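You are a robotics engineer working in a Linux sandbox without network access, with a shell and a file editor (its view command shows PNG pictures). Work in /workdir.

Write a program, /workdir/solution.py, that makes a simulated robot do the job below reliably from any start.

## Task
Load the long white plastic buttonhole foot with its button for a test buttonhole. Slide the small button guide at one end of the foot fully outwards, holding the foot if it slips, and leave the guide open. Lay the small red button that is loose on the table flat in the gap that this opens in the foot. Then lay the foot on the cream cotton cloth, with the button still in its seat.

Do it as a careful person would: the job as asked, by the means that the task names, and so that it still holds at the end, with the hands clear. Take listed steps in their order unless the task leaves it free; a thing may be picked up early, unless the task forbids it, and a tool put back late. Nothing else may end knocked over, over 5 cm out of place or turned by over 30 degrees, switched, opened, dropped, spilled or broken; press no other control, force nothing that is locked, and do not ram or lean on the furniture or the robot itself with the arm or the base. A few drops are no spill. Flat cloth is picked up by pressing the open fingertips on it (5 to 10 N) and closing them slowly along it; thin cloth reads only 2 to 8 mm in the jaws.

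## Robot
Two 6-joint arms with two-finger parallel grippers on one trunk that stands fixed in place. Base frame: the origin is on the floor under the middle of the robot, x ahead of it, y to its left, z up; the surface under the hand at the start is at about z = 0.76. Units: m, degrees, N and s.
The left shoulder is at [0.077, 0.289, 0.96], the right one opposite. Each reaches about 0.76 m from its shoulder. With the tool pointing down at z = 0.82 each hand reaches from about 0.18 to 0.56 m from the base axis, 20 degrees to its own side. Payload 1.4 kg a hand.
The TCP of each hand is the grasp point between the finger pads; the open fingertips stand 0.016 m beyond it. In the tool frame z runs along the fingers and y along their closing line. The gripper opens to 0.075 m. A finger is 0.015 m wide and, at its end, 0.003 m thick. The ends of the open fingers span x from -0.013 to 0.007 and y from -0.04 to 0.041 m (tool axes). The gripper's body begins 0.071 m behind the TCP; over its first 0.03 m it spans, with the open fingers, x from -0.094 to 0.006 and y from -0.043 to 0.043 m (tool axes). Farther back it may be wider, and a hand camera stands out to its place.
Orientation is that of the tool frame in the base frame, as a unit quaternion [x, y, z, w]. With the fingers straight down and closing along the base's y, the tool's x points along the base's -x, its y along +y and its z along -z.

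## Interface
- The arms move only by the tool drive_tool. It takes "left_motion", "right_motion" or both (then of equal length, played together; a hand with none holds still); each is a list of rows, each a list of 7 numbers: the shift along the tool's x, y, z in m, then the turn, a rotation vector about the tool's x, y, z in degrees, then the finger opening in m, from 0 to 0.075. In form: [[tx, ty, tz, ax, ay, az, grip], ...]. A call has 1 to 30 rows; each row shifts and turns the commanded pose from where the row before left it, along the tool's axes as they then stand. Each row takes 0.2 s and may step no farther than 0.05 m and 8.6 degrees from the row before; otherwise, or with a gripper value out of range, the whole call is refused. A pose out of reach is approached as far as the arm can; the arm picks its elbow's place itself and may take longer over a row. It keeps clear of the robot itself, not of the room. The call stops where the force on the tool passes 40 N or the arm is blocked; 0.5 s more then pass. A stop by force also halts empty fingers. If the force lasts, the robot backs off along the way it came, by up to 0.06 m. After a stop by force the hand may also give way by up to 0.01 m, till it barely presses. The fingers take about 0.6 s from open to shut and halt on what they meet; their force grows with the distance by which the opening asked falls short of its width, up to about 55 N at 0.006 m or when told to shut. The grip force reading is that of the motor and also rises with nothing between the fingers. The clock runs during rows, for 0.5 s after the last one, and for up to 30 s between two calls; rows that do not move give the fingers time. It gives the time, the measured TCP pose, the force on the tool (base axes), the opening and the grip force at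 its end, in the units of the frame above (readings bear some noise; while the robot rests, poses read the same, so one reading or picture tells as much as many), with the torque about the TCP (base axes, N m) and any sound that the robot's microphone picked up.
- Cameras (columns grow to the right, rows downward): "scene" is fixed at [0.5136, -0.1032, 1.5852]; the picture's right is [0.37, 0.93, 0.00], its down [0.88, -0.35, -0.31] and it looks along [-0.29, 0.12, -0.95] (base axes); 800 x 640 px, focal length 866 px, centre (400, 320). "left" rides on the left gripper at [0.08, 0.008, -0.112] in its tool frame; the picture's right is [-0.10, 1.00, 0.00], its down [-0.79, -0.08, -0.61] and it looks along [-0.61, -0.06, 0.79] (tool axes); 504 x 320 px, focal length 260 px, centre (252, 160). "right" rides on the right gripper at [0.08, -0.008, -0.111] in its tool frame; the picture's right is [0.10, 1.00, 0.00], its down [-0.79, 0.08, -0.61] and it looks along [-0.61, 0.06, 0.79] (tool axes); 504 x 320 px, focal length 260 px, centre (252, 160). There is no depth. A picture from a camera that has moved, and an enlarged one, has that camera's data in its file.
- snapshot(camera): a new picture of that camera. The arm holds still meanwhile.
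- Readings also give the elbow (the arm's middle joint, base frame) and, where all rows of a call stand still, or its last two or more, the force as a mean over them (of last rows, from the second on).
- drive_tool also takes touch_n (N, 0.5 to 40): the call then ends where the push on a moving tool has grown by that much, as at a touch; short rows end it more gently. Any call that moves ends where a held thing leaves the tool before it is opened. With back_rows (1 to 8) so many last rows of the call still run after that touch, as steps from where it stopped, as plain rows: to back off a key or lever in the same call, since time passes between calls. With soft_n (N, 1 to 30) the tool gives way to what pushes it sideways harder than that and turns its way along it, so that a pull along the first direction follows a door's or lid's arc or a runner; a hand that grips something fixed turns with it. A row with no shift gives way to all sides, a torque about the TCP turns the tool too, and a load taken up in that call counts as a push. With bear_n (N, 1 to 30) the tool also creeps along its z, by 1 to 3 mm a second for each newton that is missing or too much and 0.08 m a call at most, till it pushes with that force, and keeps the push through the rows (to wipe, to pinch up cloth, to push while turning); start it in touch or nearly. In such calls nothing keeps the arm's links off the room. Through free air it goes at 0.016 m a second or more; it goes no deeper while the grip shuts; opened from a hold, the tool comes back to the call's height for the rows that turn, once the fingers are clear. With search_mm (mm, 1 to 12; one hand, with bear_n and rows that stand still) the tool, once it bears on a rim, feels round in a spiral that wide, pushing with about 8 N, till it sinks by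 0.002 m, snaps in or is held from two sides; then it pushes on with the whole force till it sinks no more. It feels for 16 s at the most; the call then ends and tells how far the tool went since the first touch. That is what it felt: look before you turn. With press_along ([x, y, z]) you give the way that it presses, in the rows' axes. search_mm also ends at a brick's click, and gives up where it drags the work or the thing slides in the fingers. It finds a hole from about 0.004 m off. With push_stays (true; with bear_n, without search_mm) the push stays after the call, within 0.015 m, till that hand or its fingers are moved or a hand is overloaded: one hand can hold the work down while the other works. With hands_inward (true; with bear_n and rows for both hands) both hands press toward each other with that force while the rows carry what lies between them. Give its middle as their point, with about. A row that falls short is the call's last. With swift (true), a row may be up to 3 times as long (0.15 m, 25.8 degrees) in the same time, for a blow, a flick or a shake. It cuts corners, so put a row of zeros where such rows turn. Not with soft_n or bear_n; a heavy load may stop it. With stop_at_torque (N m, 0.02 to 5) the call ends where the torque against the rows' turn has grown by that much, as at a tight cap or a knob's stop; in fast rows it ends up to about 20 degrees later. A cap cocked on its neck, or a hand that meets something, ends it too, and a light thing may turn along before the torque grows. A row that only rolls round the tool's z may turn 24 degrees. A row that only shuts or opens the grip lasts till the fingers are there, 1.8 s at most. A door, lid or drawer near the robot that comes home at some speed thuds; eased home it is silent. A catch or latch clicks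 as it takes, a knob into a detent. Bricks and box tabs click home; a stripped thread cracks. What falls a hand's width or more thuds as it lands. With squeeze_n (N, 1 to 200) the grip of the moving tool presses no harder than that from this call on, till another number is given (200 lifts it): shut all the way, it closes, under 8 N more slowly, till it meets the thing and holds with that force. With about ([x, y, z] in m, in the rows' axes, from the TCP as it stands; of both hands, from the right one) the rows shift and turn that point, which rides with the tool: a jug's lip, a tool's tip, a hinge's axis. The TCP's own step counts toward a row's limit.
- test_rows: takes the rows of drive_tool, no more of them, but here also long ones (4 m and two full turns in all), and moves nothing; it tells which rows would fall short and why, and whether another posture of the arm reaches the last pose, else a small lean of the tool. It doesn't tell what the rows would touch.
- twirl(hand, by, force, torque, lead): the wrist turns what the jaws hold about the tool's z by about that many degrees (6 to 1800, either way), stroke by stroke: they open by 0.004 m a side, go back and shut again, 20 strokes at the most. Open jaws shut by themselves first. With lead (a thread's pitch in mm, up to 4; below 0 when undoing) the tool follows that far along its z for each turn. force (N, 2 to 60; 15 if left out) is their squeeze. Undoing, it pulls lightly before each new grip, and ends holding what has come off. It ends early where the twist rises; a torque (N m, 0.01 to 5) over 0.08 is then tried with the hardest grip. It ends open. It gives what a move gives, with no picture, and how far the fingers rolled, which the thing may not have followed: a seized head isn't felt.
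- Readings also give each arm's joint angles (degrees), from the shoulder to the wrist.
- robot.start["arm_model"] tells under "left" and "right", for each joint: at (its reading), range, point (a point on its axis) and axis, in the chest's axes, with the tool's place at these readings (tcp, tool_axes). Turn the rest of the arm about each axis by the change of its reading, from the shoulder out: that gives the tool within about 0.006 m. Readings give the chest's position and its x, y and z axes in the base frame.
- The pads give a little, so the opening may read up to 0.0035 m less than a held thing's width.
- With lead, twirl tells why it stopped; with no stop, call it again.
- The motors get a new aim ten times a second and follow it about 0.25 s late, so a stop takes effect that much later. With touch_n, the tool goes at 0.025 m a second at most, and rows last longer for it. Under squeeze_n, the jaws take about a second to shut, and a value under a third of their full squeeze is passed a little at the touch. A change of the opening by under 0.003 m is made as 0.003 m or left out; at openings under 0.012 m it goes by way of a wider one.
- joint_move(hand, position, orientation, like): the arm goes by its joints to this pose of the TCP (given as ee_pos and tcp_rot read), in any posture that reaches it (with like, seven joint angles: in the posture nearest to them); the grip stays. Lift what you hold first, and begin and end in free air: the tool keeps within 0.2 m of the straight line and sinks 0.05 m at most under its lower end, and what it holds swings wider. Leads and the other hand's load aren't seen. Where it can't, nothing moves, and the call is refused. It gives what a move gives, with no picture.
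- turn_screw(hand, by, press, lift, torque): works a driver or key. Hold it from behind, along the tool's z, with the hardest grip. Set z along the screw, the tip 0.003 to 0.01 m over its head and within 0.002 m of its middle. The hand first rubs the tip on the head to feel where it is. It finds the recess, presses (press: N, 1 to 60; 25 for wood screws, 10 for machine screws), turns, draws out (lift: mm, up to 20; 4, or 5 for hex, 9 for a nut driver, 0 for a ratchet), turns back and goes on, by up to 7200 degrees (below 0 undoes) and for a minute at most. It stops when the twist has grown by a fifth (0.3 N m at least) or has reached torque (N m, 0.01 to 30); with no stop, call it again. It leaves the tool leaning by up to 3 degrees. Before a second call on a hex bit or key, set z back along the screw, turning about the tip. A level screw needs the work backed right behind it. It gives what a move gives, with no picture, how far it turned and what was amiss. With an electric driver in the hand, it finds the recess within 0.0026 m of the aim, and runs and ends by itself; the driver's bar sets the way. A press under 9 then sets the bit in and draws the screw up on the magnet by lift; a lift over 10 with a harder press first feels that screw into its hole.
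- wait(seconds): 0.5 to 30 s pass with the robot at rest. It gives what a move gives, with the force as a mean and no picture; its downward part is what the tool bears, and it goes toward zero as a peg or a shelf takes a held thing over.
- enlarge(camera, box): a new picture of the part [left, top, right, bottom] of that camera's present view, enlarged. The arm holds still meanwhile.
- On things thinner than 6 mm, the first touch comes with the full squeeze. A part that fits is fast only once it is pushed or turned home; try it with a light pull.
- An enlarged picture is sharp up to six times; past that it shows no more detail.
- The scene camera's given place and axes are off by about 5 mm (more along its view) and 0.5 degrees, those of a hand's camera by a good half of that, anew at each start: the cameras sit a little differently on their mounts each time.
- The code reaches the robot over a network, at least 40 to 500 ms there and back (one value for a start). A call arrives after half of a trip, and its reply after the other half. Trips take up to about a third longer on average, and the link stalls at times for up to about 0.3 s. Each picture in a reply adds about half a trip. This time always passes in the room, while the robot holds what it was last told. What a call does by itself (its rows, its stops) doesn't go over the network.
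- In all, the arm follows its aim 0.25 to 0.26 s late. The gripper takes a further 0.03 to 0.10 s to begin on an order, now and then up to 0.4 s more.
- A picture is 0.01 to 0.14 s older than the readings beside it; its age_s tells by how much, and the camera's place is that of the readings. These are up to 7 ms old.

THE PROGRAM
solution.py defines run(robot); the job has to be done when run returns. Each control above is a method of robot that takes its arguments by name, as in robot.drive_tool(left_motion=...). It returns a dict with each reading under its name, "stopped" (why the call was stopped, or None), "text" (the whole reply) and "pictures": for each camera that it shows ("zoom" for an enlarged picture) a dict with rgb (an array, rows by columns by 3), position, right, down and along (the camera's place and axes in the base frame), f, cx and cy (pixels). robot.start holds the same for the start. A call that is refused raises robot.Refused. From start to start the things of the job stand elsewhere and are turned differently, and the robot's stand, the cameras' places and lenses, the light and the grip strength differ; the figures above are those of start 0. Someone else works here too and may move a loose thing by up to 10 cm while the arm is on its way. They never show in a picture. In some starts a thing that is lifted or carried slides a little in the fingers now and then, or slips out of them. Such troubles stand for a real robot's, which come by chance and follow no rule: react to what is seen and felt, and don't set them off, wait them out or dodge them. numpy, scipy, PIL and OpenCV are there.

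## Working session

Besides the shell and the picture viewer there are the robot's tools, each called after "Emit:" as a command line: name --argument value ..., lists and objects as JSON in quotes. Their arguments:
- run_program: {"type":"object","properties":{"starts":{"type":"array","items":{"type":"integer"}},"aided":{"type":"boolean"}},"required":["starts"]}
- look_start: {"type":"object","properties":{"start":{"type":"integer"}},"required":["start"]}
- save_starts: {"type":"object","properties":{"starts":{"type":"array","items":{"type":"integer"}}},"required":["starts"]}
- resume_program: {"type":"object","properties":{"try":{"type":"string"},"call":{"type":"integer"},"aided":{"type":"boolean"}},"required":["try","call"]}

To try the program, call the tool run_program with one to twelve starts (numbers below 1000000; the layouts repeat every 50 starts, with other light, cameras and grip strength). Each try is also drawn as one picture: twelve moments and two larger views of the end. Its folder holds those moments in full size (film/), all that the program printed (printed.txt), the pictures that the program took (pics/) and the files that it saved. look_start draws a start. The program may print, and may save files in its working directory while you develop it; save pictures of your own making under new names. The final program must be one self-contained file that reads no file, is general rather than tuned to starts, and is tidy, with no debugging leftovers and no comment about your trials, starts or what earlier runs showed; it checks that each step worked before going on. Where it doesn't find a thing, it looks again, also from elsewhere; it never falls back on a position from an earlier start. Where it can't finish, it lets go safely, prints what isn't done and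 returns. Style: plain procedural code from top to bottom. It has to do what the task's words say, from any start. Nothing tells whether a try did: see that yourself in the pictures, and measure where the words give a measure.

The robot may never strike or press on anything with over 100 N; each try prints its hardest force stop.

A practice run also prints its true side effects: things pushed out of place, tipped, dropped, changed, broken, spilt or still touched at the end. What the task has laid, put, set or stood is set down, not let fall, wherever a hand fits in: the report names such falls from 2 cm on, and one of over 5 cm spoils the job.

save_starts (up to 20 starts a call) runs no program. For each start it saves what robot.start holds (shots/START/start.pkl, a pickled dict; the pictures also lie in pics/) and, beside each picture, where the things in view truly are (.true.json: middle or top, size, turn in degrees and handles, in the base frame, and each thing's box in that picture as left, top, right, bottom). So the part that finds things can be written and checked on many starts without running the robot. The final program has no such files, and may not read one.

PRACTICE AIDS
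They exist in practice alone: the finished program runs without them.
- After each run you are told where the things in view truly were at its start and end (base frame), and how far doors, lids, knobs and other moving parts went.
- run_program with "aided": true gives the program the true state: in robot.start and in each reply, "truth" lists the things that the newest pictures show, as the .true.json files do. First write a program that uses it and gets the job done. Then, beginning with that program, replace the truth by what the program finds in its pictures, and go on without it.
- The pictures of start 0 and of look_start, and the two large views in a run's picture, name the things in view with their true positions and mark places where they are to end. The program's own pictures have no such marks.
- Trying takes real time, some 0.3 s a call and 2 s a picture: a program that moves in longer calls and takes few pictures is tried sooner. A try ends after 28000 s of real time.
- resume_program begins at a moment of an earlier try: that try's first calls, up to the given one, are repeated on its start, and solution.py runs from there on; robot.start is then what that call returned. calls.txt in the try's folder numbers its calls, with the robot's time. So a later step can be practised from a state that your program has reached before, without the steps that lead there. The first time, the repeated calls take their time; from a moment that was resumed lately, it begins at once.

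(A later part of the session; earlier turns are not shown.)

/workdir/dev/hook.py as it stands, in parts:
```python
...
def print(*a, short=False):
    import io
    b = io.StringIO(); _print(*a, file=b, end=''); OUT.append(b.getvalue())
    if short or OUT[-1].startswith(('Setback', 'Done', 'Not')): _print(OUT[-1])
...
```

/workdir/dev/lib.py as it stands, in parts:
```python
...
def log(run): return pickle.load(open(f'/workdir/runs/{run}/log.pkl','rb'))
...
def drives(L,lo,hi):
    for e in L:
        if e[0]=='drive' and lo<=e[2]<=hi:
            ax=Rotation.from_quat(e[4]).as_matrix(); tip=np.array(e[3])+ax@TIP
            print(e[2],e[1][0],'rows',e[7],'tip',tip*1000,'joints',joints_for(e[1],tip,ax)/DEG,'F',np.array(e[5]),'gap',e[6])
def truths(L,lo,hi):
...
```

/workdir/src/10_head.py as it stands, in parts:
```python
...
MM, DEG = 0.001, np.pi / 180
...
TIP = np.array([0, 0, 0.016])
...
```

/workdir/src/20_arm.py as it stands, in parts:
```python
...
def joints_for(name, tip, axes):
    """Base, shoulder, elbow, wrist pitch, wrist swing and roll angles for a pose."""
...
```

```bash
cd /workdir && cat src/60_survey.py src/80_run.py dev/hook.py dev/lib.py sm.py
```

```text
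# ---------------------------------------------------------------- surveying the table

def best_fit(fits):
    """Of some fits of the foot the one that its picture bears out best, or None if none is sound."""
    sound = [foot for foot in fits if foot and foot["frame_share"] > 0.6 and foot["guide_share"] > 0.4]
    return max(sound, key=lambda foot: foot["frame_share"] + foot["guide_share"] / 3, default=None)


def search_foot(picture, centre, yaws, slides, pivot, tilt_trust):
    """Match the foot's plan, then fit its outline to the best matches. Gives the foot, or None."""
    doubts = (6 * MM, 6 * MM if len(slides) > 1 else 0.1 * MM)
    return best_fit(fit_foot(picture, image, {"at": at, "yaw": yaw, "slide": slide}, pivot, tilt_trust, doubts)
                    for image in foot_images(picture, centre)
                    for score, at, yaw, slide in match_foot(picture, image, centre, 0.04, yaws, slides)[:2]
                    if score > 0.35)


def overview(robot, hand, whole=None, points=None, border=0):
    """A picture of the scene camera, or else of a hand's: whole, or enlarged round some points."""
    if hand:
        picture = hand_picture(hand, None if whole is None else points + hand["shift"], border)
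        return dict(picture, position=picture["position"] - hand["shift"])
    if whole is None:
        return robot.snapshot(camera="scene")["pictures"]["scene"]
    return enlarge(robot, "scene", whole, points, border)


def on_table(picture, point):
    """Where the line of sight through a point meets the table."""
    ray = point - picture["position"]
    return picture["position"] + ray * (TABLE - picture["position"][2]) / ray[2]


def survey_foot(robot, hand, whole, cloth):
    """The foot, measured in an enlarged picture, and where a button lies in its gap; or None."""
    yaws = np.arange(0, 180, 6) * DEG
    matches = match_foot(whole, whole["rgb"][..., 2], WORK_MIDDLE, WORK_HALF, yaws, [TRAVEL / 2])
    if cloth:
        zoom = overview(robot, hand, whole, [cloth["at"] + 0.11 * heading(2 * yaw) for yaw in yaws])
        matches += match_foot(zoom, foot_images(zoom, cloth["at"])[-1], cloth["at"], 0.08, yaws, [TRAVEL / 2])
    tried = []
    for score, at, yaw, _ in sorted(matches, key=lambda match: -match[0]):
        if score < 0.3 or len(tried) == 4 or any(np.linalg.norm(at - place) < 0.02 for place in tried):
            continue
        tried.append(at)
        zoom = overview(robot, hand, whole, at + np.outer([-0.11, 0.11], heading(yaw)), 25)
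        foot = search_foot(zoom, at, yaw + np.array([-6, -3, 0, 3, 6, 174, 177, 180, 183, 186]) * DEG,
                           np.linspace(0, TRAVEL, 5), at, np.eye(2) / ((3 if hand else 1) * DEG) ** 2)
        if foot:
            return dict(foot, at=on_table(zoom, foot["at"]), button=button_in_gap(zoom, foot))
    return None


def button_in_gap(picture, foot):
    """The place, in the foot's frame, of a button that lies between the jaws; or None."""
    button = fit_button(picture, on_foot(foot, SEAT), 0.5 * MM)
    if button is None:
        return None
    x, y, z = in_foot(foot, button)
    room = SHUT_GAP + foot["slide"] - 2 * BUTTON_RADIUS
    between = abs(x - JAW_X - BUTTON_RADIUS - room / 2) < room / 2 + 0.7 * MM
    return np.array([x, y, z]) if between and abs(y) < 9 * MM else None


def survey_button(robot, hand, whole, cloth, foot):
    """The place of the loose red button, which unlike those in the dish has little round it; or None."""
    points, clutter = cluttered(whole)
    clutter &= ~is_over_cloth(cloth, points, -0.012) & (distance_from(foot, points) > 5 * MM)
    for place in sorted(red_spots(whole), key=lambda spot: np.linalg.norm(spot - foot["at"])):
        if clutter[np.abs(np.linalg.norm(points - place, axis=1) - 0.024) < 0.012].mean() < 0.35:
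            zoom = overview(robot, hand, whole, [place])
            view, _, _ = top_view(zoom, zoom["rgb"], place + 2 * MM * UP, 4.5 * MM, 0.5 * MM)
            red, _, blue = np.median(view, axis=(0, 1))
            if blue < 0.5 * red and fit_button(zoom, place, 3 * MM) is not None:
                return place
    return None


def survey(robot, hands):
    """The cloth, the foot and the button: by the scene camera, and failing that by the hands'."""
    cloth = foot = button = None
    scene_picture = overview(robot, None)
    for hand, ahead in [(None, 0), *itertools.product(hands, (-0.07, 0.09))]:
        if hand and not watch(hand, WORK_MIDDLE + [ahead, 0.05 * SIDE[hand["name"]], 0], 0.17, 15 * DEG):
            continue
        whole = overview(robot, hand) if hand else scene_picture
        cloth = cloth or find_cloth(whole)
        foot = foot or survey_foot(robot, hand, whole, cloth)
        if cloth and foot and foot["button"] is None:
            button = survey_button(robot, hand, whole, cloth, foot)
        if hand:
            park(hand)
        if cloth and foot and (button is not None or foot["button"] is not None):
            return {"picture": scene_picture, "cloth": cloth, "foot": foot, "button": button}
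    raise Setback(f"the {'cloth' if not cloth else 'foot' if not foot else 'button'} is not in sight")


# ---------------------------------------------------------------- the job

def shifted(hand, thing):
    """A thing that the scene camera has seen, at the place where this hand's readings have it."""
    return dict(thing, at=thing["at"] + hand["shift"])


def is_open(foot):
    return foot["slide"] > TRAVEL - (1 if foot["button"] is None else 1.5) * MM


def is_loaded(foot):
    return foot["button"] is not None and abs(foot["button"][1]) < 4 * MM


def loading_cost(hand, scene):
    """How awkward the next step of loading the foot is for this hand."""
    foot = shifted(hand, scene["foot"])
    if not is_open(foot):
        return opening_pose(hand, foot)[0] - 4 * hand["calibrated"]
    if foot["button"] is not None:
        return seating_pose(hand, foot)[0] - 4 * hand["calibrated"]
    return (picking_pose(hand, foot, scene["button"] + hand["shift"])[0]
            + seating_pose(hand, foot)[0] / 2 - 4 * hand["calibrated"])


def move_foot(hands, scene, goals):
    costs = [carrying_pose(hand, shifted(hand, scene["foot"]), [shifted(hand, goal) for goal in goals])[0]
             - 4 * hand["calibrated"] for hand in hands]
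    if min(costs) == np.inf:
        raise Setback("no hand reaches both the foot and its goal")
    carry_foot(hands[np.argmin(costs)], scene, goals)


def load_foot(hands, scene):
    """Take the next step toward an open guide with the button in its seat."""
    foot, hand = scene["foot"], min(hands, key=lambda hand: loading_cost(hand, scene))
    if loading_cost(hand, scene) == np.inf:
        move_foot(hands, scene, handier_goals(hands, scene))
    elif not is_open(foot):
        open_guide(hand, scene)
    elif foot["button"] is None:
        seat_button(hand, scene)
    else:
        centre_button(hand, scene)


def run(robot):
    hands = [new_hand(robot, name) for name in SIDE]
    undone, laid = STEPS, False
    for rounds_left in range(ROUNDS, -2, -1):
        try:
            for hand in hands:
                let_go(hand)
                park(hand)
            scene = survey(robot, hands)
            note_scene(scene)
            foot = scene["foot"]
            loaded = is_open(foot) and is_loaded(foot)
            laid = laid and loaded and is_over_cloth(scene["cloth"], on_foot(foot, FOOT_ENDS), -5 * MM).all()
            undone = [step for step, done in zip(STEPS, (is_open(foot), is_loaded(foot), laid)) if not done]
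            if not undone or rounds_left <= 0:
                break
            if loaded:
                move_foot(hands, scene, cloth_goals(scene["cloth"]))
                laid = True
            else:
                load_foot(hands, scene)
        except (Setback, robot.Refused) as trouble:
            print("Setback:", trouble)
    print("Not done: " + "; ".join(undone) if undone else "Done.")




import pickle, sys, atexit
np.set_printoptions(precision=1, suppress=True, linewidth=200)
LOG, OUT = [], []
_print = print
def print(*a, short=False):
    import io
    b = io.StringIO(); _print(*a, file=b, end=''); OUT.append(b.getvalue())
    if short or OUT[-1].startswith(('Setback', 'Done', 'Not')): _print(OUT[-1])
def hs(hand): return {k: (v.copy() if hasattr(v, 'copy') else v) for k, v in hand.items() if k not in ('robot', 'lens')}
def note(*a): print(*a); LOG.append(('note', a))
def note_grip(h):
    print('  grip', CUR['n'], h['grip'], 'gap', h['gap'], h['tip']*1000, CUR['t'])
def note_look(h): hand_picture(h); print('  pic', CUR['n'], 'tip', h['tip']*1000, 'gap', h['gap'])
def note_scene(s):
    f = s['foot']
    print('SCENE foot', f['at']*1000, 'yaw %.1f slide %.1f shares %.2f %.2f' % (wrap(f['yaw'])/DEG, f['slide']*1000, f['frame_share'], f['guide_share']), 'button', None if s['button'] is None else s['button']*1000, 'in gap', None if f['button'] is None else f['button']*1000, 'cloth', s['cloth']['at']*1000, '%.0f %.2f' % (s['cloth']['yaw']/DEG, s['cloth']['score']))
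_look, _hp, _fb, _run, _ff = look_at_foot, hand_picture, fit_button, run, fit_foot
def hand_picture(hand, points=None, border=36):
    p = _hp(hand, points, border); LOG.append(('pic', hs(hand), p, CUR.get('truth'), CUR.get('n'))); return p
def fit_button(picture, guess, doubt):
    b = _fb(picture, guess, doubt); LOG.append(('button', picture, guess, doubt, b)); return b
def look_at_foot(hand, foot, from_above=False):
    f = _look(hand, foot, from_above); LOG.append(('foot', f, from_above))
    print('  look', CUR['n'], hand['name'][0], 'tip in foot', in_foot(f, hand['tip'])*1000, 'moved', (f['at']-foot['at'])*1000, 'slide %.1f sh %.2f %.2f' % (f['slide']*1000, f['frame_share'], f['guide_share']), 'skew', hand['skew'][:2]/DEG)
    return f
CUR = {'n': 0}
class Spy:
    def __init__(s, r): s.r = r; s.start = r.start; s.Refused = r.Refused
    def __getattr__(s, k):
        def call(**kw):
            CUR['n'] += 1
            x = getattr(s.r, k)(**kw)
            CUR['t'] = x.get('clock')
            if x.get('truth') and x.get('pictures'): CUR['truth'] = x['truth']
            if x.get('pictures') and kw.get('camera') == 'scene': LOG.append(('scene', x['pictures'], x.get('truth'), CUR['n']))
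            if k == 'drive_tool':
                n = 'left' if 'left_motion' in kw else 'right'
                LOG.append(('drive', n, CUR['n'], x[n+'_ee_pos'], x[n+'_tcp_rot'], x[n+'_ft_force'], x[n+'_finger_gap'], len(kw[n+'_motion'])))
                extra = [l for l in x['text'].split('\n') if not l.startswith(('left', 'right', 'chest', 'clock')) or 'reach' in l]
                if extra: print('  TEXT', CUR['n'], extra, short=True)
            return x
        return call
def run(robot):
    try: _run(Spy(robot))
    finally:
        open('full.txt', 'w').write('\n'.join(OUT) + '\n'); pickle.dump(LOG, open('log.pkl', 'wb'))
import glob, pickle, sys, json, time
exec(''.join(open(f).read() for f in sorted(glob.glob('/workdir/src/[1-8]*.py'))))
np.set_printoptions(precision=2, suppress=True, linewidth=200)
from PIL import Image
def thing(r, name):
    r = r['truth'] if isinstance(r, dict) else r
    return [t for t in r if t['name']==name]
def loadpic(f):
    d=json.load(open(f.replace('.png','.json')))
    d={k:(np.array(v) if isinstance(v,list) else v) for k,v in d.items()}
    d['rgb']=np.array(Image.open(f).convert('RGB')); return d
def log(run): return pickle.load(open(f'/workdir/runs/{run}/log.pkl','rb'))
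def draw_foot(p, f, k=1):
    im=cv2.resize(p['rgb'],None,fx=k,fy=k,interpolation=cv2.INTER_CUBIC); R=turn(UP*f['yaw'])
    _,pts,_=outline(foot_boxes(f['slide']),R.T@(p['position']-f['at']))
    for u in project(p,on_foot(f,pts))*k: cv2.circle(im,(int(u[0]),int(u[1])),0,(0,255,0),-1)
    return im
def sheet(ims,cols,w,out='/workdir/pics/a.png'):
    ims=[cv2.resize(i,(w,round(w*i.shape[0]/i.shape[1])),interpolation=cv2.INTER_AREA) for i in ims]; h=max(i.shape[0] for i in ims)
    rows=-(-len(ims)//cols); S=np.zeros((rows*h,cols*w,3),np.uint8)
    for n,i in enumerate(ims): S[n//cols*h:n//cols*h+i.shape[0],n%cols*w:n%cols*w+w]=i
    Image.fromarray(S).save(out)
def pics(L): return {e[4]:e for e in L if e[0]=='pic'}
def scenes(L): return {e[3]:{k:(np.array(v) if isinstance(v,list) else v) for k,v in list(e[1].values())[0].items()} for e in L if e[0]=='scene'}
def drives(L,lo,hi):
    for e in L:
        if e[0]=='drive' and lo<=e[2]<=hi:
            ax=Rotation.from_quat(e[4]).as_matrix(); tip=np.array(e[3])+ax@TIP
            print(e[2],e[1][0],'rows',e[7],'tip',tip*1000,'joints',joints_for(e[1],tip,ax)/DEG,'F',np.array(e[5]),'gap',e[6])
def truths(L,lo,hi):
    for e in L:
        if e[0]=='pic': n,tr=e[4],e[3]
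        elif e[0]=='scene': n,tr=e[3],e[2]
        else: continue
        if not tr or not lo<=n<=hi: continue
        f=thing(tr,'white buttonhole foot'); s=thing(tr,'button seat'); g=thing(tr,'button guide plate')
        if not f or not s: continue
        b=min(thing(tr,'small button'),key=lambda b:np.linalg.norm(np.array(b['centre'])-s[0]['top']),default=None)
        F=dict(at=np.array(s[0]['top']),yaw=(f[0]['yaw']+90)*DEG)
        print(' T',n,'foot',f[0]['centre'],f[0]['yaw'],'tilt',f[0]['tilt'],'guide',g and g[0]['now'],'btn',b and (in_foot(F,np.array(b['centre']))*1000,b['tilt']))
import sys,glob,re
for d in sorted(glob.glob('/workdir/runs/%s_*'%sys.argv[1])):
    t=open(d+'/full.txt').read().split('\n')
    sh=[(float(m.group(1)),float(m.group(2))) for l in t for m in [re.search(r' sh (\S+) (\S+)',l)] if m]
    sc=[l for l in t if l.startswith('SCENE')]
    gaps=[re.search(r'in gap (None|\[.*?\])',l).group(1) for l in sc]
    print(d.split('/')[-1],'looks',len(sh),'min sh %.2f %.2f'%(min(s[0] for s in sh),min(s[1] for s in sh)),'slides',[re.search(r'slide (\S+)',l).group(1) for l in sc],'btn',[g for g in gaps if g!='None'])
    print('    ',' | '.join(re.sub(r' +',' ',l) for l in t if l.startswith(('in gap','at ','straddle','carry','held N'))))
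```

```bash
cd /workdir && cat src/70_steps.py
```

```text
# ---------------------------------------------------------------- bringing a hand to things

def pose_cost(hand, tip, yaw, lean):
    """How awkward it is to work at a place in this way; infinite where it is out of reach."""
    room = min(leeway(hand, tip + UP * height, pointing_down(yaw, lean)) for height in (0, 0.02))
    if room < hand["margin"]:
        return np.inf
    return lean / DEG + 12 * np.exp(-room / 10) - 3 * np.cos(yaw - outward(hand, tip))


def best_pose(hand, tip, yaws, most_lean):
    """The (cost, yaw, lean) of the least awkward way to work at a place."""
    return min((pose_cost(hand, tip, yaw, lean), yaw, lean)
               for yaw in yaws for lean in np.arange(0, most_lean + 1, 5) * DEG)


def angle_between(axes, other):
    return np.linalg.norm(turn_of(axes.T @ other))


def travel(hand, tip, axes, grip=OPEN):
    """Take the empty hand to a pose by way of free air."""
    if np.linalg.norm((tip - hand["tip"])[:2]) > 0.04:
        rise(hand, 0.05)
        move(hand, [*tip[:2], max(tip[2], TABLE + hand["shift"][2] + 0.05)], axes, grip)
    if (not is_near(hand, tip, 2 * MM, 2 * MM) or hand["grip"] != grip
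            or angle_between(axes, true_axes(hand)) > 2 * DEG):
        move(hand, tip, axes, grip)


def watch(hand, place, height, ahead, turn_by=0.0, grip=OPEN):
    """Hold the hand over a place, so that it shows that many radians ahead of the fingers' line."""
    yaw = outward(hand, place) + turn_by
    for lean in np.arange(0, 46, 5) * DEG:
        axes = pointing_down(yaw, lean)
        tip = place + height * (UP - np.tan(lean + ahead) * heading(yaw))
        if leeway(hand, tip, axes) > hand["margin"] + 3:
            travel(hand, tip, axes, grip)
            return True
    return False


def calibrate(hand, cloth):
    """Find where the camera really sits, from the dark fingertips against the light cloth."""
    for offset in np.array([[0, 0, 0], [-25, 20, 0], [-25, -20, 0], [20, 0, 0]]) * MM:
        place = cloth["at"] + offset - 0.012 * heading(outward(hand, cloth["at"]))
        if hand["calibrated"] or not watch(hand, place, 0.035, 32 * DEG, grip=0.038):
            continue
        sightings = []
        for grip in (0.038, 0.016):
            set_grip(hand, grip)
            in_tool = placed(hand["lens"], np.zeros(3), np.eye(3), hand["mount"])
            zoom = enlarge(hand["robot"], hand["name"], in_tool,
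                           [[0.006, -0.036, 0], [0.006, 0.036, 0]], 8)
            pixels = fingertip_pixels(placed(zoom, np.zeros(3), np.eye(3), hand["mount"]), hand["gap"])
            sightings.append((zoom, hand["gap"], pixels))
        mount = all(pixels is not None for *_, pixels in sightings) and fit_mount(hand, sightings)
        if mount:
            hand["mount"], hand["calibrated"] = mount, True
    if not hand["calibrated"]:
        raise Setback(f"the {hand['name']} fingertips do not show against the cloth")


def look_at_foot(hand, foot, from_above=False):
    """The foot as this hand's camera shows it now.

    Seen whole from above, its lying level also tells the skew of the hand's readings.
    """
    picture, base = hand_picture(hand), turn(UP * hand["joints"][0])
    trust = base[:2, :2] @ hand["skew_trust"] @ base[:2, :2].T
    seen = None if from_above else best_fit(
        fit_foot(picture, image, foot, hand["tip"], 4 * trust, (1.5 * MM, 0.1 * MM))
        for image in foot_images(picture, foot["at"]))
    if seen is None or seen["frame_share"] < 0.85:
        seen = best_fit([seen, search_foot(picture, foot["at"], foot["yaw"] + np.arange(-15, 16, 3) * DEG,
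                                           [foot["slide"]], hand["tip"], trust)])
    if seen is None:
        raise Setback("the foot is no longer where it was")
    if from_above:
        hand["skew"] = hand["skew"] - base.T @ seen["tilt"]
        hand["skew_trust"] = base[:2, :2].T @ seen["tilt_trust"] @ base[:2, :2]
    return dict(seen, slide=foot["slide"])


def find_foot(hand, scene):
    """Look at the foot from two sides; this also tells how the hand's readings are shifted."""
    calibrate(hand, scene["cloth"])
    foot = dict(scene["foot"], at=scene["foot"]["at"] + hand["shift"])
    looks = 0
    for turn_by in np.array([-40, 40, 0]) * DEG:
        if looks < 2 and watch(hand, on_foot(foot, [0.012, 0, 0]), 0.06, -10 * DEG, turn_by):
            foot, looks = look_at_foot(hand, foot, from_above=True), looks + 1
    if not looks:
        raise out_of_reach(hand, "the foot")
    shift = foot["at"] - scene["foot"]["at"]
    hand["shift"] = shift if np.linalg.norm(shift) < 0.03 else np.r_[hand["shift"][:2], shift[2]]
    return foot


def hover(hand, foot, spot, turn_by, lean, grip):
    """Bring the tip to a spot of the foot's frame by sight. Gives the foot as last seen."""
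    for _ in range(5):
        tip, axes = on_foot(foot, spot), pointing_down(foot["yaw"] + turn_by, lean)
        if leeway(hand, tip, axes) < -3:
            raise out_of_reach(hand, "the foot")
        if not is_near(hand, tip, 4 * MM, 4 * MM) or angle_between(axes, true_axes(hand)) > 2 * DEG:
            move(hand, tip, axes, grip, step=0.012)
        settle(hand, tip)
        foot = look_at_foot(hand, foot)
        axes = pointing_down(foot["yaw"] + turn_by, lean)
        if (is_near(hand, on_foot(foot, spot), 1.3 * MM, 2.5 * MM)
                and angle_between(axes, true_axes(hand)) < 3 * DEG):
            return foot
    raise Setback("the hand does not come to rest over the foot")


def touch_down(hand, tip, newtons):
    """Lower the tip to where it should touch, and press lightly till it sinks no more."""
    move(hand, tip - 1 * MM * UP, step=3 * MM)
    for _ in range(4):
        level = hand["tip"][2]
        press_down(hand, newtons)
        note("  sank", (level - hand["tip"][2]) * 1000)
        if level - hand["tip"][2] < 1 * MM:
            break


def pinch(hand, width, squeeze):
    """Close the fingers on a thing of about that width, and note where it was taken from."""
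    set_grip(hand, 0.0, GENTLY)
    note_grip(hand)
    set_grip(hand, 0.0, squeeze)
    note_grip(hand)
    if not -4.5 * MM < hand["gap"] - width < 1.5 * MM:
        set_grip(hand, width + 0.015)
        raise Setback("the fingers closed on nothing, or on the wrong thing")
    hand["taken_from"] = (hand["tip"], true_axes(hand))


def carry(hand, tip, axes):
    """Take what the hand holds to a pose, slowly, and check that it is still there."""
    gap = hand["gap"]
    move(hand, tip, axes, step=8 * MM, angle_step=4 * DEG)
    if hand["gap"] < gap - 3 * MM:
        raise Setback("what was held has slipped out of the fingers")


def release(hand):
    """Open the fingers gently from a thing that rests, and rise."""
    gap, hand["taken_from"] = hand["gap"], None
    relax(hand)
    for more in (3 * MM, 6 * MM, 9 * MM):
        set_grip(hand, gap + more, GENTLY)
    set_grip(hand, gap + 12 * MM)
    rise(hand, 0.03, step=5 * MM)


def let_go(hand):
    """Put back whatever the hand still holds, and rise."""
    if hand["taken_from"] and hand["gap"] > 8 * MM:
        tip, axes = hand["taken_from"]
        rise(hand, CARRY_HEIGHT, step=4 * MM)
        carry(hand, tip + CARRY_HEIGHT * UP, axes)
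        touch_down(hand, tip, 1.5)
        release(hand)
    hand["taken_from"] = None
    rise(hand, 0.03, step=8 * MM)


# ---------------------------------------------------------------- opening the guide

def gap_middle(foot):
    return np.array([JAW_X + (SHUT_GAP + foot["slide"]) / 2, 0, SEAT[2]])


def opening_pose(hand, foot):
    yaws = foot["yaw"] + np.array([90, -90]) * DEG
    return best_pose(hand, on_foot(foot, gap_middle(foot)), yaws, 15)


def open_guide(hand, scene):
    """Spread the fingertips in the gap: one holds the fixed jaw, the other slides the guide out."""
    foot = find_foot(hand, scene)
    cost, yaw, lean = opening_pose(hand, foot)
    if cost == np.inf:
        raise out_of_reach(hand, "the guide")
    turn_by, spot = yaw - foot["yaw"], gap_middle(foot) + 6 * MM * np.sin(lean) * UP
    if scene["foot"]["button"] is not None:
        spot[2] += BUTTON_HEIGHT
    travel(hand, on_foot(foot, spot + 0.027 * UP), pointing_down(yaw, lean), 0.0)
    foot = look_at_foot(hand, foot)
    for _ in range(4):
        foot = hover(hand, foot, spot + 11 * MM * UP, turn_by, lean, 0.0)
        touch_down(hand, on_foot(foot, spot), 1.5)
        foot = look_at_foot(hand, foot)
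        miss = in_foot(foot, hand["tip"]) - spot
        note("in gap", miss * 1000)
        if (np.abs(miss[:2]) < 3 * MM).all() and miss[2] < 2.5 * MM:
            break
        move(hand, hand["tip"] + 11 * MM * UP, step=4 * MM)
    else:
        raise Setback("the fingertips do not get into the gap")
    relax(hand)
    for grip in (0.008, 0.013, 0.017, 0.021, 0.024):
        set_grip(hand, grip)
        note_grip(hand)
    set_grip(hand, 0.014)
    rise(hand, 0.03, step=5 * MM)


# ---------------------------------------------------------------- seating the button

def picking_pose(hand, foot, button):
    """The best of the poses in which open fingers come down round the button clear of the foot."""
    fingers = np.array(list(itertools.product((-7, 0, 7), (-21, -13, 13, 21), [0]))) * MM

    def clearance(yaw):
        return min(distance_from(foot, button + fingers @ turn(UP * yaw).T).min(), 5 * MM)

    yaws = foot["yaw"] + np.arange(0, 360, 15) * DEG
    best = max(map(clearance, yaws))
    return best_pose(hand, button, [yaw for yaw in yaws if clearance(yaw) > best - 1 * MM], 20)


def seating_pose(hand, foot):
    return best_pose(hand, on_foot(foot, SEAT), [foot["yaw"], foot["yaw"] + np.pi], 25)


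def look_at_button(hand, guess, doubt):
    button = fit_button(hand_picture(hand, [guess]), guess, doubt)
    if button is None:
        raise Setback("the button is no longer where it was")
    return button


def pick_button(hand, foot, guess):
    """Pinch the button by its rim. Gives the middle of its underside in the tool's frame."""
    cost, yaw, lean = picking_pose(hand, foot, guess)
    if cost == np.inf:
        raise out_of_reach(hand, "the button")
    axes = pointing_down(yaw, lean)
    travel(hand, guess + 0.03 * UP + 0.02 * heading(yaw), axes, 0.034)
    button = fit_button(hand_picture(hand), guess, 2 * MM)
    if button is None or np.linalg.norm(button - guess) > 0.03:
        raise Setback("the button is no longer where it was")
    # A leaning fingertip is lowest at its rear corner, so that corner has to meet the rim.
    offset = min(lean / (15 * DEG), 1) * 3 * MM * heading(yaw) + 6 * MM * np.sin(lean) * UP
    for _ in range(5):
        above = button + offset + 10 * MM * UP
        move(hand, above, axes, step=0.01)
        settle(hand, above, 1 * MM, 2.5 * MM)
        button = look_at_button(hand, button, 1.5 * MM)
        if not is_near(hand, button + offset + 10 * MM * UP, 2.5 * MM, 5 * MM):
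            continue
        touch_down(hand, button + offset, 3)
        button = look_at_button(hand, np.r_[button[:2], hand["tip"][2] - offset[2]], 0.3 * MM)
        miss = turn(-UP * yaw) @ (hand["tip"] - button - offset)
        note("at button", miss * 1000)
        if (np.abs(miss[:2]) < [2.5 * MM, 5 * MM]).all():
            break
        move(hand, hand["tip"] + 10 * MM * UP, step=4 * MM)
    else:
        raise Setback("the fingertips do not get round the button")
    pinch(hand, 2 * BUTTON_RADIUS, 15)
    return true_axes(hand).T @ (button - hand["tip"]) * [1, 0, 1]


def held_button(hand, under):
    """Where the held button's underside is now in the tool's frame, as far as it can be seen."""
    if hand["gap"] < 9 * MM:
        raise Setback("the button has slipped out of the fingers")
    axes = true_axes(hand)
    guess = hand["tip"] + axes @ under
    button = fit_button(hand_picture(hand, [guess]), guess, 0.2 * MM)
    note("held", None if button is None else axes.T @ (button - hand["tip"]) * 1000, hand["gap"])
    if button is None or np.linalg.norm(button - guess) > 8 * MM:
        return under
    return np.array([axes[:, 0] @ (button - hand["tip"]), 0, under[2]])


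def seat_button(hand, scene):
    """Take the loose button to the open gap and set it down there."""
    foot = find_foot(hand, scene)
    cost, yaw, lean = seating_pose(hand, foot)
    if cost == np.inf:
        raise out_of_reach(hand, "the seat")
    under, turn_by = pick_button(hand, foot, scene["button"] + hand["shift"]), yaw - foot["yaw"]
    move(hand, hand["tip"] + CARRY_HEIGHT * UP, step=4 * MM)
    carry(hand, on_foot(foot, SEAT * [1, 1, 0] + CARRY_HEIGHT * UP), pointing_down(yaw, lean))
    foot = look_at_foot(hand, foot)
    seat = SEAT + BUTTON_RADIUS * np.sin(lean) * UP / 2
    for _ in range(5):
        under = held_button(hand, under)
        spot = seat - pointing_down(turn_by, lean) @ under
        foot = hover(hand, foot, spot + 11 * MM * UP, turn_by, lean, 0.0)
        touch_down(hand, on_foot(foot, spot), 1.5)
        foot, under = look_at_foot(hand, foot), held_button(hand, under)
        miss = in_foot(foot, hand["tip"] + true_axes(hand) @ under) - seat
        note("at seat", miss * 1000)
        if (np.abs(miss[:2]) < [3.5 * MM, 2 * MM]).all() and miss[2] < 3.5 * MM:
            return release(hand)
        move(hand, hand["tip"] + 11 * MM * UP, step=4 * MM)
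    raise Setback("the button does not get into its seat")


def straddle(hand, foot, along, turn_by, lean, grip):
    """Stand the open fingertips on the table on both sides of the foot. Gives the tip's spot."""
    spot = np.array([along, 0, 6 * MM * np.sin(lean)])
    travel(hand, on_foot(foot, spot + 0.03 * UP), pointing_down(foot["yaw"] + turn_by, lean), grip)
    foot = look_at_foot(hand, foot)
    for _ in range(4):
        foot = hover(hand, foot, spot + 13 * MM * UP, turn_by, lean, grip)
        touch_down(hand, on_foot(foot, spot), 1.5)
        relax(hand)
        foot = look_at_foot(hand, foot)
        miss = in_foot(foot, hand["tip"]) - spot
        note("straddle", miss * 1000)
        if (np.abs(miss[:2]) < [4 * MM, 2.5 * MM]).all() and miss[2] < 3 * MM:
            return spot + miss * [1, 0, 0]
        move(hand, hand["tip"] + 13 * MM * UP, step=4 * MM)
    raise Setback("the fingertips do not get down beside the foot")


def centre_button(hand, scene):
    """Nudge a button that overhangs its seat back to the middle by closing the fingers round it."""
    foot = find_foot(hand, scene)
    cost, yaw, lean = seating_pose(hand, foot)
    if cost == np.inf:
        raise out_of_reach(hand, "the seat")
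    along = np.clip(scene["foot"]["button"][0], SEAT[0] - 2 * MM, SEAT[0] + 2 * MM)
    straddle(hand, foot, along, yaw - foot["yaw"], lean, 0.042)
    for grip in np.arange(0.038, 0.016, -0.003):
        set_grip(hand, grip, GENTLY)
    release(hand)


# ---------------------------------------------------------------- carrying the foot

def carrying_pose(hand, foot, goals):
    """The (cost, lean, hold on the rails, turn of the hand, index of the goal) that suit best."""
    options, holds = [], HOLDS if foot["slide"] > 13 * MM else HOLDS[:1]
    for lean, hold, turn_by in itertools.product(np.arange(0, 36, 5) * DEG, holds, (0, np.pi)):
        costs = [pose_cost(hand, on_foot(pose, [hold, 0, 0]), pose["yaw"] + turn_by, lean) / 2
                 for pose in (foot, *goals)]
        options += [(costs[0] + cost + 2 * abs(wrap(goal["yaw"] - foot["yaw"])) + 100 * abs(hold - 0.017),
                     lean, hold, turn_by, index)
                    for index, (goal, cost) in enumerate(zip(goals, costs[1:]))]
    return min(options)


def carry_foot(hand, scene, goals):
    """Grip the foot across its rails, carry it low and level, and set it down at one of the goals."""
    foot = find_foot(hand, scene)
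    goals = [shifted(hand, goal) for goal in goals]
    cost, lean, hold, turn_by, index = carrying_pose(hand, foot, goals)
    if cost == np.inf:
        raise out_of_reach(hand, "the foot's goal")
    note("carry", lean / DEG, hold, turn_by, index)
    spot = straddle(hand, foot, hold, turn_by, lean, 0.034)
    pinch(hand, FOOT_WIDTH, 20)
    goal, axes = goals[index], true_axes(hand)
    axes = turn(UP * (goal["yaw"] + turn_by - yaw_of(axes))) @ axes
    move(hand, hand["tip"] + CARRY_HEIGHT * UP, step=3 * MM)
    note_look(hand)
    carry(hand, on_foot(goal, spot + CARRY_HEIGHT * UP), axes)
    note_look(hand)
    touch_down(hand, on_foot(goal, spot), 2)
    note_look(hand)
    release(hand)
    note_look(hand)


def cloth_goals(cloth):
    """The open foot's places in the middle of the cloth, along its diagonals."""
    yaws = cloth["yaw"] + np.array([40, 140, 220, 320]) * DEG
    return [{"at": cloth["at"] - FOOT_ENDS.mean(0)[0] * heading(yaw), "yaw": yaw} for yaw in yaws]


def handier_goals(hands, scene):
    """Bare places on the table near the foot where a hand gets at its guide and its seat with ease."""
    foot, (points, clutter) = scene["foot"], cluttered(scene["picture"])
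    taken = points[clutter & (distance_from(foot, points) > 8 * MM) | is_over_cloth(scene["cloth"], points, 0)]
    goals = []
    for x, y, yaw in itertools.product((0.32, 0.35, 0.38), np.arange(-0.1, 0.21, 0.05),
                                       np.arange(0, 360, 30) * DEG):
        goal = dict(foot, at=np.array([x, y, TABLE]), yaw=yaw)
        if distance_from(goal, taken).min() > 0.025:
            cost = min(loading_cost(hand, dict(scene, foot=goal)) for hand in hands)
            goals.append((cost + 50 * np.linalg.norm(goal["at"] - foot["at"]), goal))
    goals = [goal for cost, goal in sorted(goals, key=lambda pair: pair[0])[:6] if cost < np.inf]
    if not goals:
        raise Setback("no hand reaches both the button and a bare place for the foot")
    return goals
```

```bash
cd /workdir && ls runs | tail -15 && cat > dev/fe.py <<'E'
exec(open('/workdir/dev/lib.py').read())
import os
rows=[]
for d in sorted(glob.glob('/workdir/runs/01[3-7]_*')):
    if not os.path.exists(d+'/log.pkl'): continue
    for e in log(d.split('/')[-1]):
        if e[0]=='drive' and len(e)>7:
            ax=Rotation.from_quat(e[4]).as_matrix(); tip=np.array(e[3])+ax@TIP
            rows.append((joints_for(e[1],tip,ax)[2]/DEG,np.linalg.norm(e[5])))
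r=np.array(rows)
for lo in range(14,70,3):
    m=(r[:,0]>=lo)&(r[:,0]<lo+3)
    if m.any(): print(lo,m.sum(),np.percentile(r[m,1],[50,90,100]))
E
python3 dev/fe.py; grep -n -E "Setback|TEXT|SCENE|carry" runs/017_*59*/full.txt | cut -c1-260 | head -30
```

```text
014_start18
014_start4
015_start18
015_start4
016_start18
016_start19
016_start39
017_start39
017_start51
017_start52
017_start53
017_start55
017_start56
017_start58
017_start59
17 1 [10.54 10.54 10.54]
23 10 [ 5.53 11.24 21.6 ]
26 2 [11.75 11.88 11.91]
29 3 [12.83 14.54 14.96]
32 7 [ 4.05 10.19 10.44]
35 25 [ 3.87 11.41 14.22]
38 61 [ 5.73 13.38 15.83]
41 50 [ 5.62 11.8  14.18]
44 40 [ 4.52 10.46 15.05]
47 37 [ 3.92 11.42 14.29]
50 91 [ 4.9  13.07 14.46]
53 108 [ 4.24  9.39 14.57]
56 107 [ 3.81 10.45 14.3 ]
59 84 [ 4.04  7.74 12.24]
62 24 [ 3.06  7.16 12.52]
65 74 [ 4.92  8.27 11.87]
68 84 [ 4.02  8.32 11.34]
1:SCENE foot [384.2 -51.7 760. ] yaw 175.7 slide -0.5 shares 1.00 1.00 button [380.6  56.6 760. ] in gap None cloth [571. -27. 760.] 0 0.91
15:SCENE foot [392.  -53.7 760. ] yaw 175.0 slide 15.5 shares 1.00 0.93 button [380.6  56.7 760. ] in gap None cloth [571. -27. 760.] 0 0.91
31:SCENE foot [392.  -53.7 760. ] yaw 175.0 slide 15.6 shares 1.00 0.99 button None in gap [66.7 -0.5  3. ] cloth [571. -27. 760.] 0 0.91
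34:carry 20.0 0.026000000000000002 3.141592653589793 2
47:SCENE foot [584.5 -11.6 760. ] yaw -139.5 slide 14.5 shares 0.99 1.00 button None in gap [63.6  0.8  3. ] cloth [571. -27. 760.] 0 0.89
50:Setback: the foot is no longer where it was
51:SCENE foot [586.1  -9.9 760. ] yaw -138.6 slide 13.5 shares 1.00 1.00 button None in gap [63.   0.3  3. ] cloth [574. -27. 760.] 3 0.90
53:Setback: the foot is no longer where it was
54:SCENE foot [586.1  -9.9 760. ] yaw -138.6 slide 13.5 shares 1.00 1.00 button None in gap [63.   0.3  3. ] cloth [574. -27. 760.] 3 0.90
57:  TEXT 147 ['stops so far: 1, the hardest at 40 N', 'stopped in row 16 (right hand): the force on the tool passed its limit at 40 N (the readings are from after the stop); the commanded pose is now the measured one']
58:Setback: the right arm stopped: stopped in row 16 (right hand): the force on the tool passed its limit at 40 N (the readings are from after the stop); the commanded pose is now the measured one
59:  TEXT 148 ['stops so far: 2, the hardest at 40 N', 'stopped in row 4 (right hand): the force on the tool passed its limit at 40 N (the readings are from after the stop); the commanded pose is now the measured one']
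60:Setback: the right arm stopped: stopped in row 4 (right hand): the force on the tool passed its limit at 40 N (the readings are from after the stop); the commanded pose is now the measured one
61:  TEXT 149 ['stops so far: 3, the hardest at 40 N', 'stopped in row 3 (right hand): the force on the tool passed its limit at 40 N (the readings are from after the stop); the commanded pose is now the measured one']
62:Setback: the right arm stopped: stopped in row 3 (right hand): the force on the tool passed its limit at 40 N (the readings are from after the stop); the commanded pose is now the measured one
63:  TEXT 150 ['stops so far: 4, the hardest at 40 N', 'stopped in row 4 (right hand): the force on the tool passed its limit at 40 N (the readings are from after the stop); the commanded pose is now the measured one']
64:Setback: the right arm stopped: stopped in row 4 (right hand): the force on the tool passed its limit at 40 N (the readings are from after the stop); the commanded pose is now the measured one
65:  TEXT 151 ['stops so far: 5, the hardest at 40 N', 'stopped in row 4 (right hand): the force on the tool passed its limit at 40 N (the readings are from after the stop); the commanded pose is now the measured one']
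66:Setback: the right arm stopped: stopped in row 4 (right hand): the force on the tool passed its limit at 40 N (the readings are from after the stop); the commanded pose is now the measured one
67:  TEXT 152 ['stops so far: 5, the hardest at 40 N']
68:Setback: a pose lies out of the right hand's reach
69:  TEXT 153 ['stops so far: 6, the hardest at 40 N', 'stopped in row 3 (right hand): the force on the tool passed its limit at 40 N (the readings are from after the stop); the commanded pose is now the measured one']
70:Setback: the right arm stopped: stopped in row 3 (right hand): the force on the tool passed its limit at 40 N (the readings are from after the stop); the commanded pose is now the measured one
71:  TEXT 154 ['stops so far: 7, the hardest at 40 N', 'stopped in row 3 (right hand): the force on the tool passed its limit at 40 N (the readings are from after the stop); the commanded pose is now the measured one']
72:Setback: the right arm stopped: stopped in row 3 (right hand): the force on the tool passed its limit at 40 N (the readings are from after the stop); the commanded pose is now the measured one
73:  TEXT 155 ['stops so far: 8, the hardest at 40 N', 'stopped in row 3 (right hand): the force on the tool passed its limit at 40 N (the readings are from after the stop); the commanded pose is now the measured one']
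74:Setback: the right arm stopped: stopped in row 3 (right hand): the force on the tool passed its limit at 40 N (the readings are from after the stop); the commanded pose is now the measured one
75:  TEXT 156 ['stops so far: 9, the hardest at 40 N', 'stopped in row 3 (right hand): the force on the tool passed its limit at 40 N (the readings are from after the stop); the commanded pose is now the measured one']
76:Setback: the right arm stopped: stopped in row 3 (right hand): the force on the tool passed its limit at 40 N (the readings are from after the stop); the commanded pose is now the measured one
77:  TEXT 157 ['stops so far: 10, the hardest at 40 N', 'stopped in row 3 (right hand): the force on the tool passed its limit at 40 N (the readings are from after the stop); the commanded pose is now the measured one']
```

```bash
cd /workdir && sed -n 31,57p runs/017_start59/full.txt | cut -c1-220; python3 - <<'E'
exec(open('/workdir/dev/lib.py').read())
L=log('017_start59')
truths(L,100,147)
drives(L,112,148)
E
```

```text
SCENE foot [392.  -53.7 760. ] yaw 175.0 slide 15.6 shares 1.00 0.99 button None in gap [66.7 -0.5  3. ] cloth [571. -27. 760.] 0 0.91
  look 86 r tip in foot [ 3.1 -1.7 56.8] moved [ 1.4 -0.8  0.9] slide 15.6 sh 0.98 0.93 skew [-0.4  1.8]
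  look 88 r tip in foot [ 8.8 -8.8 57.3] moved [-1.6  2.1 -0.6] slide 15.6 sh 0.97 1.00 skew [0.3 2.1]
carry 20.0 0.026000000000000002 3.141592653589793 2
  look 90 r tip in foot [24.9 -0.3 25.3] moved [-0.   0.   4.5] slide 15.6 sh 0.90 0.85 skew [0.3 2.1]
  look 95 r tip in foot [26.3 -0.8 14.2] moved [ 0.1 -0.7  0.2] slide 15.6 sh 0.99 0.84 skew [0.3 2.1]
  sank 0.9138208865642206
  look 99 r tip in foot [25.5 -0.7  1. ] moved [ 0.5 -1.6 -0.7] slide 15.6 sh 0.96 0.84 skew [0.3 2.1]
straddle [-0.5 -0.7 -1. ]
  grip 100 0.0 gap 0.02 [361.4 -33.  767. ] 165.6
  grip 101 0.0 gap 0.02 [361.3 -33.3 766.9] 167.2
  pic 103 tip [360.  -35.1 780.1] gap 0.02
  pic 105 tip [559.4 -13.1 777.9] gap 0.02
  sank 0.8231070496071968
  pic 108 tip [561.4 -12.1 768.1] gap 0.02
  pic 115 tip [566.7  -9.  796.5] gap 0.032
SCENE foot [584.5 -11.6 760. ] yaw -139.5 slide 14.5 shares 0.99 1.00 button None in gap [63.6  0.8  3. ] cloth [571. -27. 760.] 0 0.89
  look 122 r tip in foot [ 28.  -18.   52.8] moved [1.8 0.3 5.8] slide 14.5 sh 0.94 0.90 skew [-0.2  3.3]
  look 124 r tip in foot [30.3 10.3 61. ] moved [ 0.9 -2.1 -1.2] slide 14.5 sh 0.64 0.64 skew [-0.1  3.9]
Setback: the foot is no longer where it was
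SCENE foot [586.1  -9.9 760. ] yaw -138.6 slide 13.5 shares 1.00 1.00 button None in gap [63.   0.3  3. ] cloth [574. -27. 760.] 3 0.90
  look 135 r tip in foot [ 26.3 -14.5  58.7] moved [0.2 1.  1.6] slide 13.5 sh 0.94 0.85 skew [0.1 3.7]
Setback: the foot is no longer where it was
SCENE foot [586.1  -9.9 760. ] yaw -138.6 slide 13.5 shares 1.00 1.00 button None in gap [63.   0.3  3. ] cloth [574. -27. 760.] 3 0.90
  look 144 r tip in foot [ 26.3 -14.6  57. ] moved [-1.1  3.2  1.9] slide 13.5 sh 0.94 0.91 skew [0.1 3.9]
  look 146 r tip in foot [29.9  9.5 60.4] moved [ 1.  -2.8 -1.2] slide 13.5 sh 0.61 0.79 skew [0.1 3.7]
  TEXT 147 ['stops so far: 1, the hardest at 40 N', 'stopped in row 16 (right hand): the force on the tool passed its limit at 40 N (the readings are from after the stop); the commanded pose is now the measured one']
 T 103 foot [0.389, -0.05, 0.777] 85.0 tilt 0 guide 0.028 btn (array([0.91, 1.08, 1.  ]), 0)
 T 105 foot [0.578, -0.007, 0.771] 131.0 tilt 0 guide 0.028 btn (array([0.66, 0.75, 1.  ]), 0)
 T 108 foot [0.582, -0.005, 0.766] 131.0 tilt 0 guide 0.0265 btn (array([-2.17,  0.56,  2.  ]), 0)
 T 115 foot [0.583, -0.004, 0.765] 131.0 tilt 0 guide 0.0265 btn (array([-1.51,  1.31,  1.  ]), 0)
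 T 118 foot [0.583, -0.004, 0.765] 131.0 tilt 0 guide 0.0265 btn (array([-1.51,  1.31,  1.  ]), 0)
 T 119 foot [0.583, -0.004, 0.765] 131.0 tilt 0 guide 0.0265 btn (array([-1.51,  1.31,  1.  ]), 0)
 T 120 foot [0.583, -0.004, 0.765] 131.0 tilt 0 guide 0.0265 btn (array([-1.51,  1.31,  1.  ]), 0)
 T 122 foot [0.583, -0.004, 0.765] 131.0 tilt 0 guide 0.0265 btn (array([-1.51,  1.31,  1.  ]), 0)
 T 124 foot [0.583, -0.004, 0.765] 131.0 tilt 0 guide 0.0265 btn (array([-1.51,  1.31,  1.  ]), 0)
 T 126 foot [0.585, -0.003, 0.765] 132.0 tilt 0 guide 0.0254 btn (array([-2.16,  0.6 ,  1.  ]), 0)
 T 130 foot [0.585, -0.003, 0.765] 132.0 tilt 0 guide 0.0254 btn (array([-2.16,  0.6 ,  1.  ]), 0)
 T 131 foot [0.585, -0.003, 0.765] 132.0 tilt 0 guide 0.0254 btn (array([-2.16,  0.6 ,  1.  ]), 0)
 T 132 foot [0.585, -0.003, 0.765] 132.0 tilt 0 guide 0.0254 btn (array([-2.16,  0.6 ,  1.  ]), 0)
 T 135 foot [0.585, -0.003, 0.765] 132.0 tilt 0 guide 0.0254 btn (array([-2.16,  0.6 ,  1.  ]), 0)
 T 137 foot [0.585, -0.003, 0.765] 132.0 tilt 0 guide 0.0254 btn (array([-2.16,  0.6 ,  1.  ]), 0)
 T 139 foot [0.585, -0.003, 0.765] 132.0 tilt 0 guide 0.0254 btn (array([-2.16,  0.6 ,  1.  ]), 0)
 T 140 foot [0.585, -0.003, 0.765] 132.0 tilt 0 guide 0.0254 btn (array([-2.16,  0.6 ,  1.  ]), 0)
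 T 141 foot [0.585, -0.003, 0.765] 132.0 tilt 0 guide 0.0254 btn (array([-2.16,  0.6 ,  1.  ]), 0)
 T 144 foot [0.585, -0.003, 0.765] 132.0 tilt 0 guide 0.0254 btn (array([-2.16,  0.6 ,  1.  ]), 0)
 T 146 foot [0.585, -0.003, 0.765] 132.0 tilt 0 guide 0.0254 btn (array([-2.16,  0.6 ,  1.  ]), 0)
112 r rows 4 tip [564.33  -9.78 772.32] joints [ 29.48  71.01  37.48  48.38   3.84 -10.12] F [0.2 0.9 1.2] gap 0.0288
113 r rows 4 tip [564.23  -9.68 772.22] joints [ 29.49  70.99  37.53  48.34   3.83 -10.11] F [1.2 0.  0.8] gap 0.032
114 r rows 4 tip [566.73  -9.01 796.47] joints [ 29.41  70.67  32.77  52.95   3.91 -10.2 ] F [3.1 2.6 0. ] gap 0.032
116 r rows 2 tip [566.47  -9.81 808.49] joints [ 29.36  70.08  31.25  54.94   3.89 -10.14] F [-13.   -7.4  -0.4] gap 0.032
117 r rows 17 tip [ 272.76 -379.63  928.81] joints [-20.17  -1.85 114.09  65.47  -0.41  -0.14] F [ 1.1 -1.4 -0.9] gap 0.0752
121 r rows 17 tip [546.77   3.22 820.21] joints [ 35.79  59.22  51.23  45.18 -21.14  41.31] F [-11.6  -8.5  -0.7] gap 0.0752
123 r rows 14 tip [564.15 -22.14 827.16] joints [ 25.02  57.72  52.92  43.59  21.09 -41.1 ] F [-12.5  -4.   -0.8] gap 0.0752
125 r rows 15 tip [527.   -39.74 792.52] joints [ 33.76  67.52  39.08  70.69   0.17 -96.44] F [13.4  8.3 -1.5] gap 0.0
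127 r rows 2 tip [528.66 -37.53 799.83] joints [ 33.86  67.09  38.31  71.22   0.18 -96.55] F [10.8  7.4  0. ] gap 0.0
128 r rows 2 tip [530.58 -36.99 818.24] joints [ 33.83  67.11  34.16  74.88   0.06 -96.47] F [-8.4 -5.4 -0.9] gap 0.0
129 r rows 26 tip [ 272.56 -380.4   930.75] joints [-20.68  -4.02 115.46  64.16   0.13  -0.74] F [ 3.2 -1.   1.4] gap 0.0752
133 r rows 17 tip [552.38   4.99 826.98] joints [ 35.42  58.01  52.55  43.02 -20.52  41.08] F [-10.9  -8.5  -1.2] gap 0.0752
134 r rows 2 tip [553.06   1.81 826.48] joints [ 35.26  58.15  52.34  43.45 -20.97  41.24] F [-4.8 -4.6  0.3] gap 0.0752
136 r rows 14 tip [567.52 -21.59 827.67] joints [ 25.08  58.03  52.33  43.35  20.6  -41.22] F [-10.8  -3.7  -0.4] gap 0.0752
138 r rows 21 tip [ 269.43 -379.01  927.64] joints [-20.5   -4.24 116.42  63.85  -0.08  -0.56] F [ 1.7 -0.8 -1.9] gap 0.0752
142 r rows 17 tip [551.5    2.25 823.9 ] joints [ 35.39  57.66  53.92  42.19 -21.    41.23] F [-11.3  -9.2  -0.2] gap 0.0752
143 r rows 2 tip [551.9    3.89 825.  ] joints [ 35.5   58.04  52.95  42.75 -20.93  40.86] F [2.  0.7 0.3] gap 0.0752
145 r rows 14 tip [565.84 -19.39 827.25] joints [ 25.35  58.19  52.04  43.68  20.62 -41.25] F [-3.7 -1.3 -0.8] gap 0.0752
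147 r rows 16 tip [540.78 -31.74 771.38] joints [ 32.48  77.11  24.27  74.15   3.77 -90.19] F [ 8.3  5.7 -0.7] gap 0.0
148 r rows 4 tip [542.26 -32.68 773.39] joints [ 32.29  76.35  25.37  73.46   3.85 -90.21] F [-6.1 -2.9 -1.5] gap 0.0
```

```bash
cd /workdir && ls shots | wc -l && ls shots | sort -n | tr '\n' ' ' && python3 - <<'E'
import json,glob,numpy as np
np.set_printoptions(precision=3,suppress=True)
from collections import defaultdict
D=defaultdict(list)
for s in range(40):
    f=glob.glob(f'/workdir/shots/{s}/pics/*scene*.true.json')
    if not f: continue
    T=json.load(open(f[0])); T=T if isinstance(T,list) else T.get('things',T)
    if s==0:
        for t in T: print({k:v for k,v in t.items() if k!='box'})
    foot=[t for t in T if t['name']=='white buttonhole foot'][0]
    cl=[t for t in T if 'cream' in t['name']][0]
    a=np.array(foot['centre'][:2]); b=np.array((cl.get('centre') or cl.get('top'))[:2])
    for t in T:
        p=np.array((t.get('centre') or t.get('top'))[:2])
        u=np.clip((p-a)@(b-a)/((b-a)@(b-a)),0,1)
        D[t['name']].append(np.linalg.norm(a+u*(b-a)-p))
for k,v in D.items(): print(k,len(v),np.sort(v)[:5])
E
```

```text
40
0 1 2 3 4 5 6 7 8 9 10 11 12 13 14 15 16 17 18 19 20 21 22 23 24 25 26 27 28 29 30 31 32 33 34 35 36 37 38 39 {'name': 'button guide plate', 'centre': [0.348, -0.084, 0.763], 'handles': [[0.345, -0.097, 0.766]], 'moves': 'slides', 'axis': [-0.15, -0.99, 0.0], 'now': 0.012, 'shut_open': [0.012, 0.028]}
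{'name': 'small button', 'centre': [0.427, 0.05, 0.761], 'size': [0.015, 0.015, 0.003], 'yaw': -37.0, 'tilt': 0, 'foot_top_z': [0.76, 0.763]}
{'name': 'button seat', 'top': [0.346, -0.094, 0.763], 'size': [0.024, 0.024], 'yaw': 171.0}
{'name': 'white buttonhole foot', 'centre': [0.358, -0.03, 0.764], 'size': [0.024, 0.107, 0.009], 'yaw': 171.0, 'tilt': 0, 'foot_top_z': [0.76, 0.769]}
{'name': 'cotton sample piece', 'centre': [0.52, -0.018, 0.76], 'corners': [[0.594, -0.08, 0.761], [0.588, 0.047, 0.76], [0.441, 0.047, 0.761], [0.447, -0.081, 0.76]], 'top_z': 0.761, 'own_corners': [[0.441, 0.047, 0.761], [0.447, -0.081, 0.76], [0.594, -0.08, 0.761], [0.588, 0.047, 0.76]], 'lies_open': 1.0}
{'name': 'buttonhole foot carriage', 'centre': [0.36, -0.004, 0.762], 'moves': 'slides', 'axis': [-0.15, -0.99, 0.0], 'now': -0.0, 'shut_open': [0.0, 0.034]}
{'name': 'small button', 'centre': [0.46, -0.122, 0.761], 'size': [0.015, 0.015, 0.003], 'yaw': -27.0, 'tilt': 0, 'foot_top_z': [0.76, 0.763]}
{'name': 'cloth offcut', 'centre': [0.489, 0.167, 0.761], 'corners': [[0.529, 0.142, 0.76], [0.497, 0.205, 0.76], [0.448, 0.193, 0.76], [0.48, 0.13, 0.76]], 'top_z': 0.763, 'own_corners': [[0.448, 0.193, 0.76], [0.48, 0.13, 0.76], [0.529, 0.142, 0.76], [0.497, 0.205, 0.76]], 'lies_open': 1.0}
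{'name': 'lint brush', 'centre': [0.449, 0.258, 0.763], 'size': [0.103, 0.01, 0.007], 'yaw': -78.0, 'tilt': 0, 'foot_top_z': [0.76, 0.767]}
{'name': 'zigzag presser foot', 'centre': [0.514, -0.215, 0.763], 'size': [0.016, 0.031, 0.006], 'yaw': -90.0, 'tilt': 0, 'foot_top_z': [0.76, 0.766]}
{'name': 'spare bobbin', 'centre': [0.525, -0.275, 0.766], 'size': [0.02, 0.02, 0.012], 'yaw': -52.0, 'tilt': 0, 'foot_top_z': [0.76, 0.771]}
{'name': 'tailors chalk', 'centre': [0.569, 0.122, 0.763], 'size': [0.045, 0.04, 0.007], 'yaw': -64.0, 'tilt': 0, 'foot_top_z': [0.76, 0.767]}
{'name': 'thimble', 'centre': [0.53, 0.265, 0.771], 'size': [0.018, 0.017, 0.021], 'yaw': -90.0, 'tilt': 0, 'foot_top_z': [0.76, 0.781]}
{'name': 'large button', 'centre': [0.565, -0.115, 0.761], 'size': [0.02, 0.02, 0.003], 'yaw': -77.0, 'tilt': 0, 'foot_top_z': [0.76, 0.763]}
{'name': 'accessory tray', 'centre': [0.621, -0.296, 0.812], 'handles': [[0.637, -0.241, 0.827]], 'moves': 'slides', 'axis': [0.0, 1.0, 0.0], 'now': 0.0, 'shut_open': [0.0, 0.1]}
{'name': 'small button', 'centre': [0.641, 0.165, 0.765], 'size': [0.015, 0.015, 0.003], 'yaw': -11.0, 'tilt': 0, 'foot_top_z': [0.764, 0.767]}Traceback (most recent call last):
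  File "<stdin>", line 12, in <module>
IndexError: list index out of range
```

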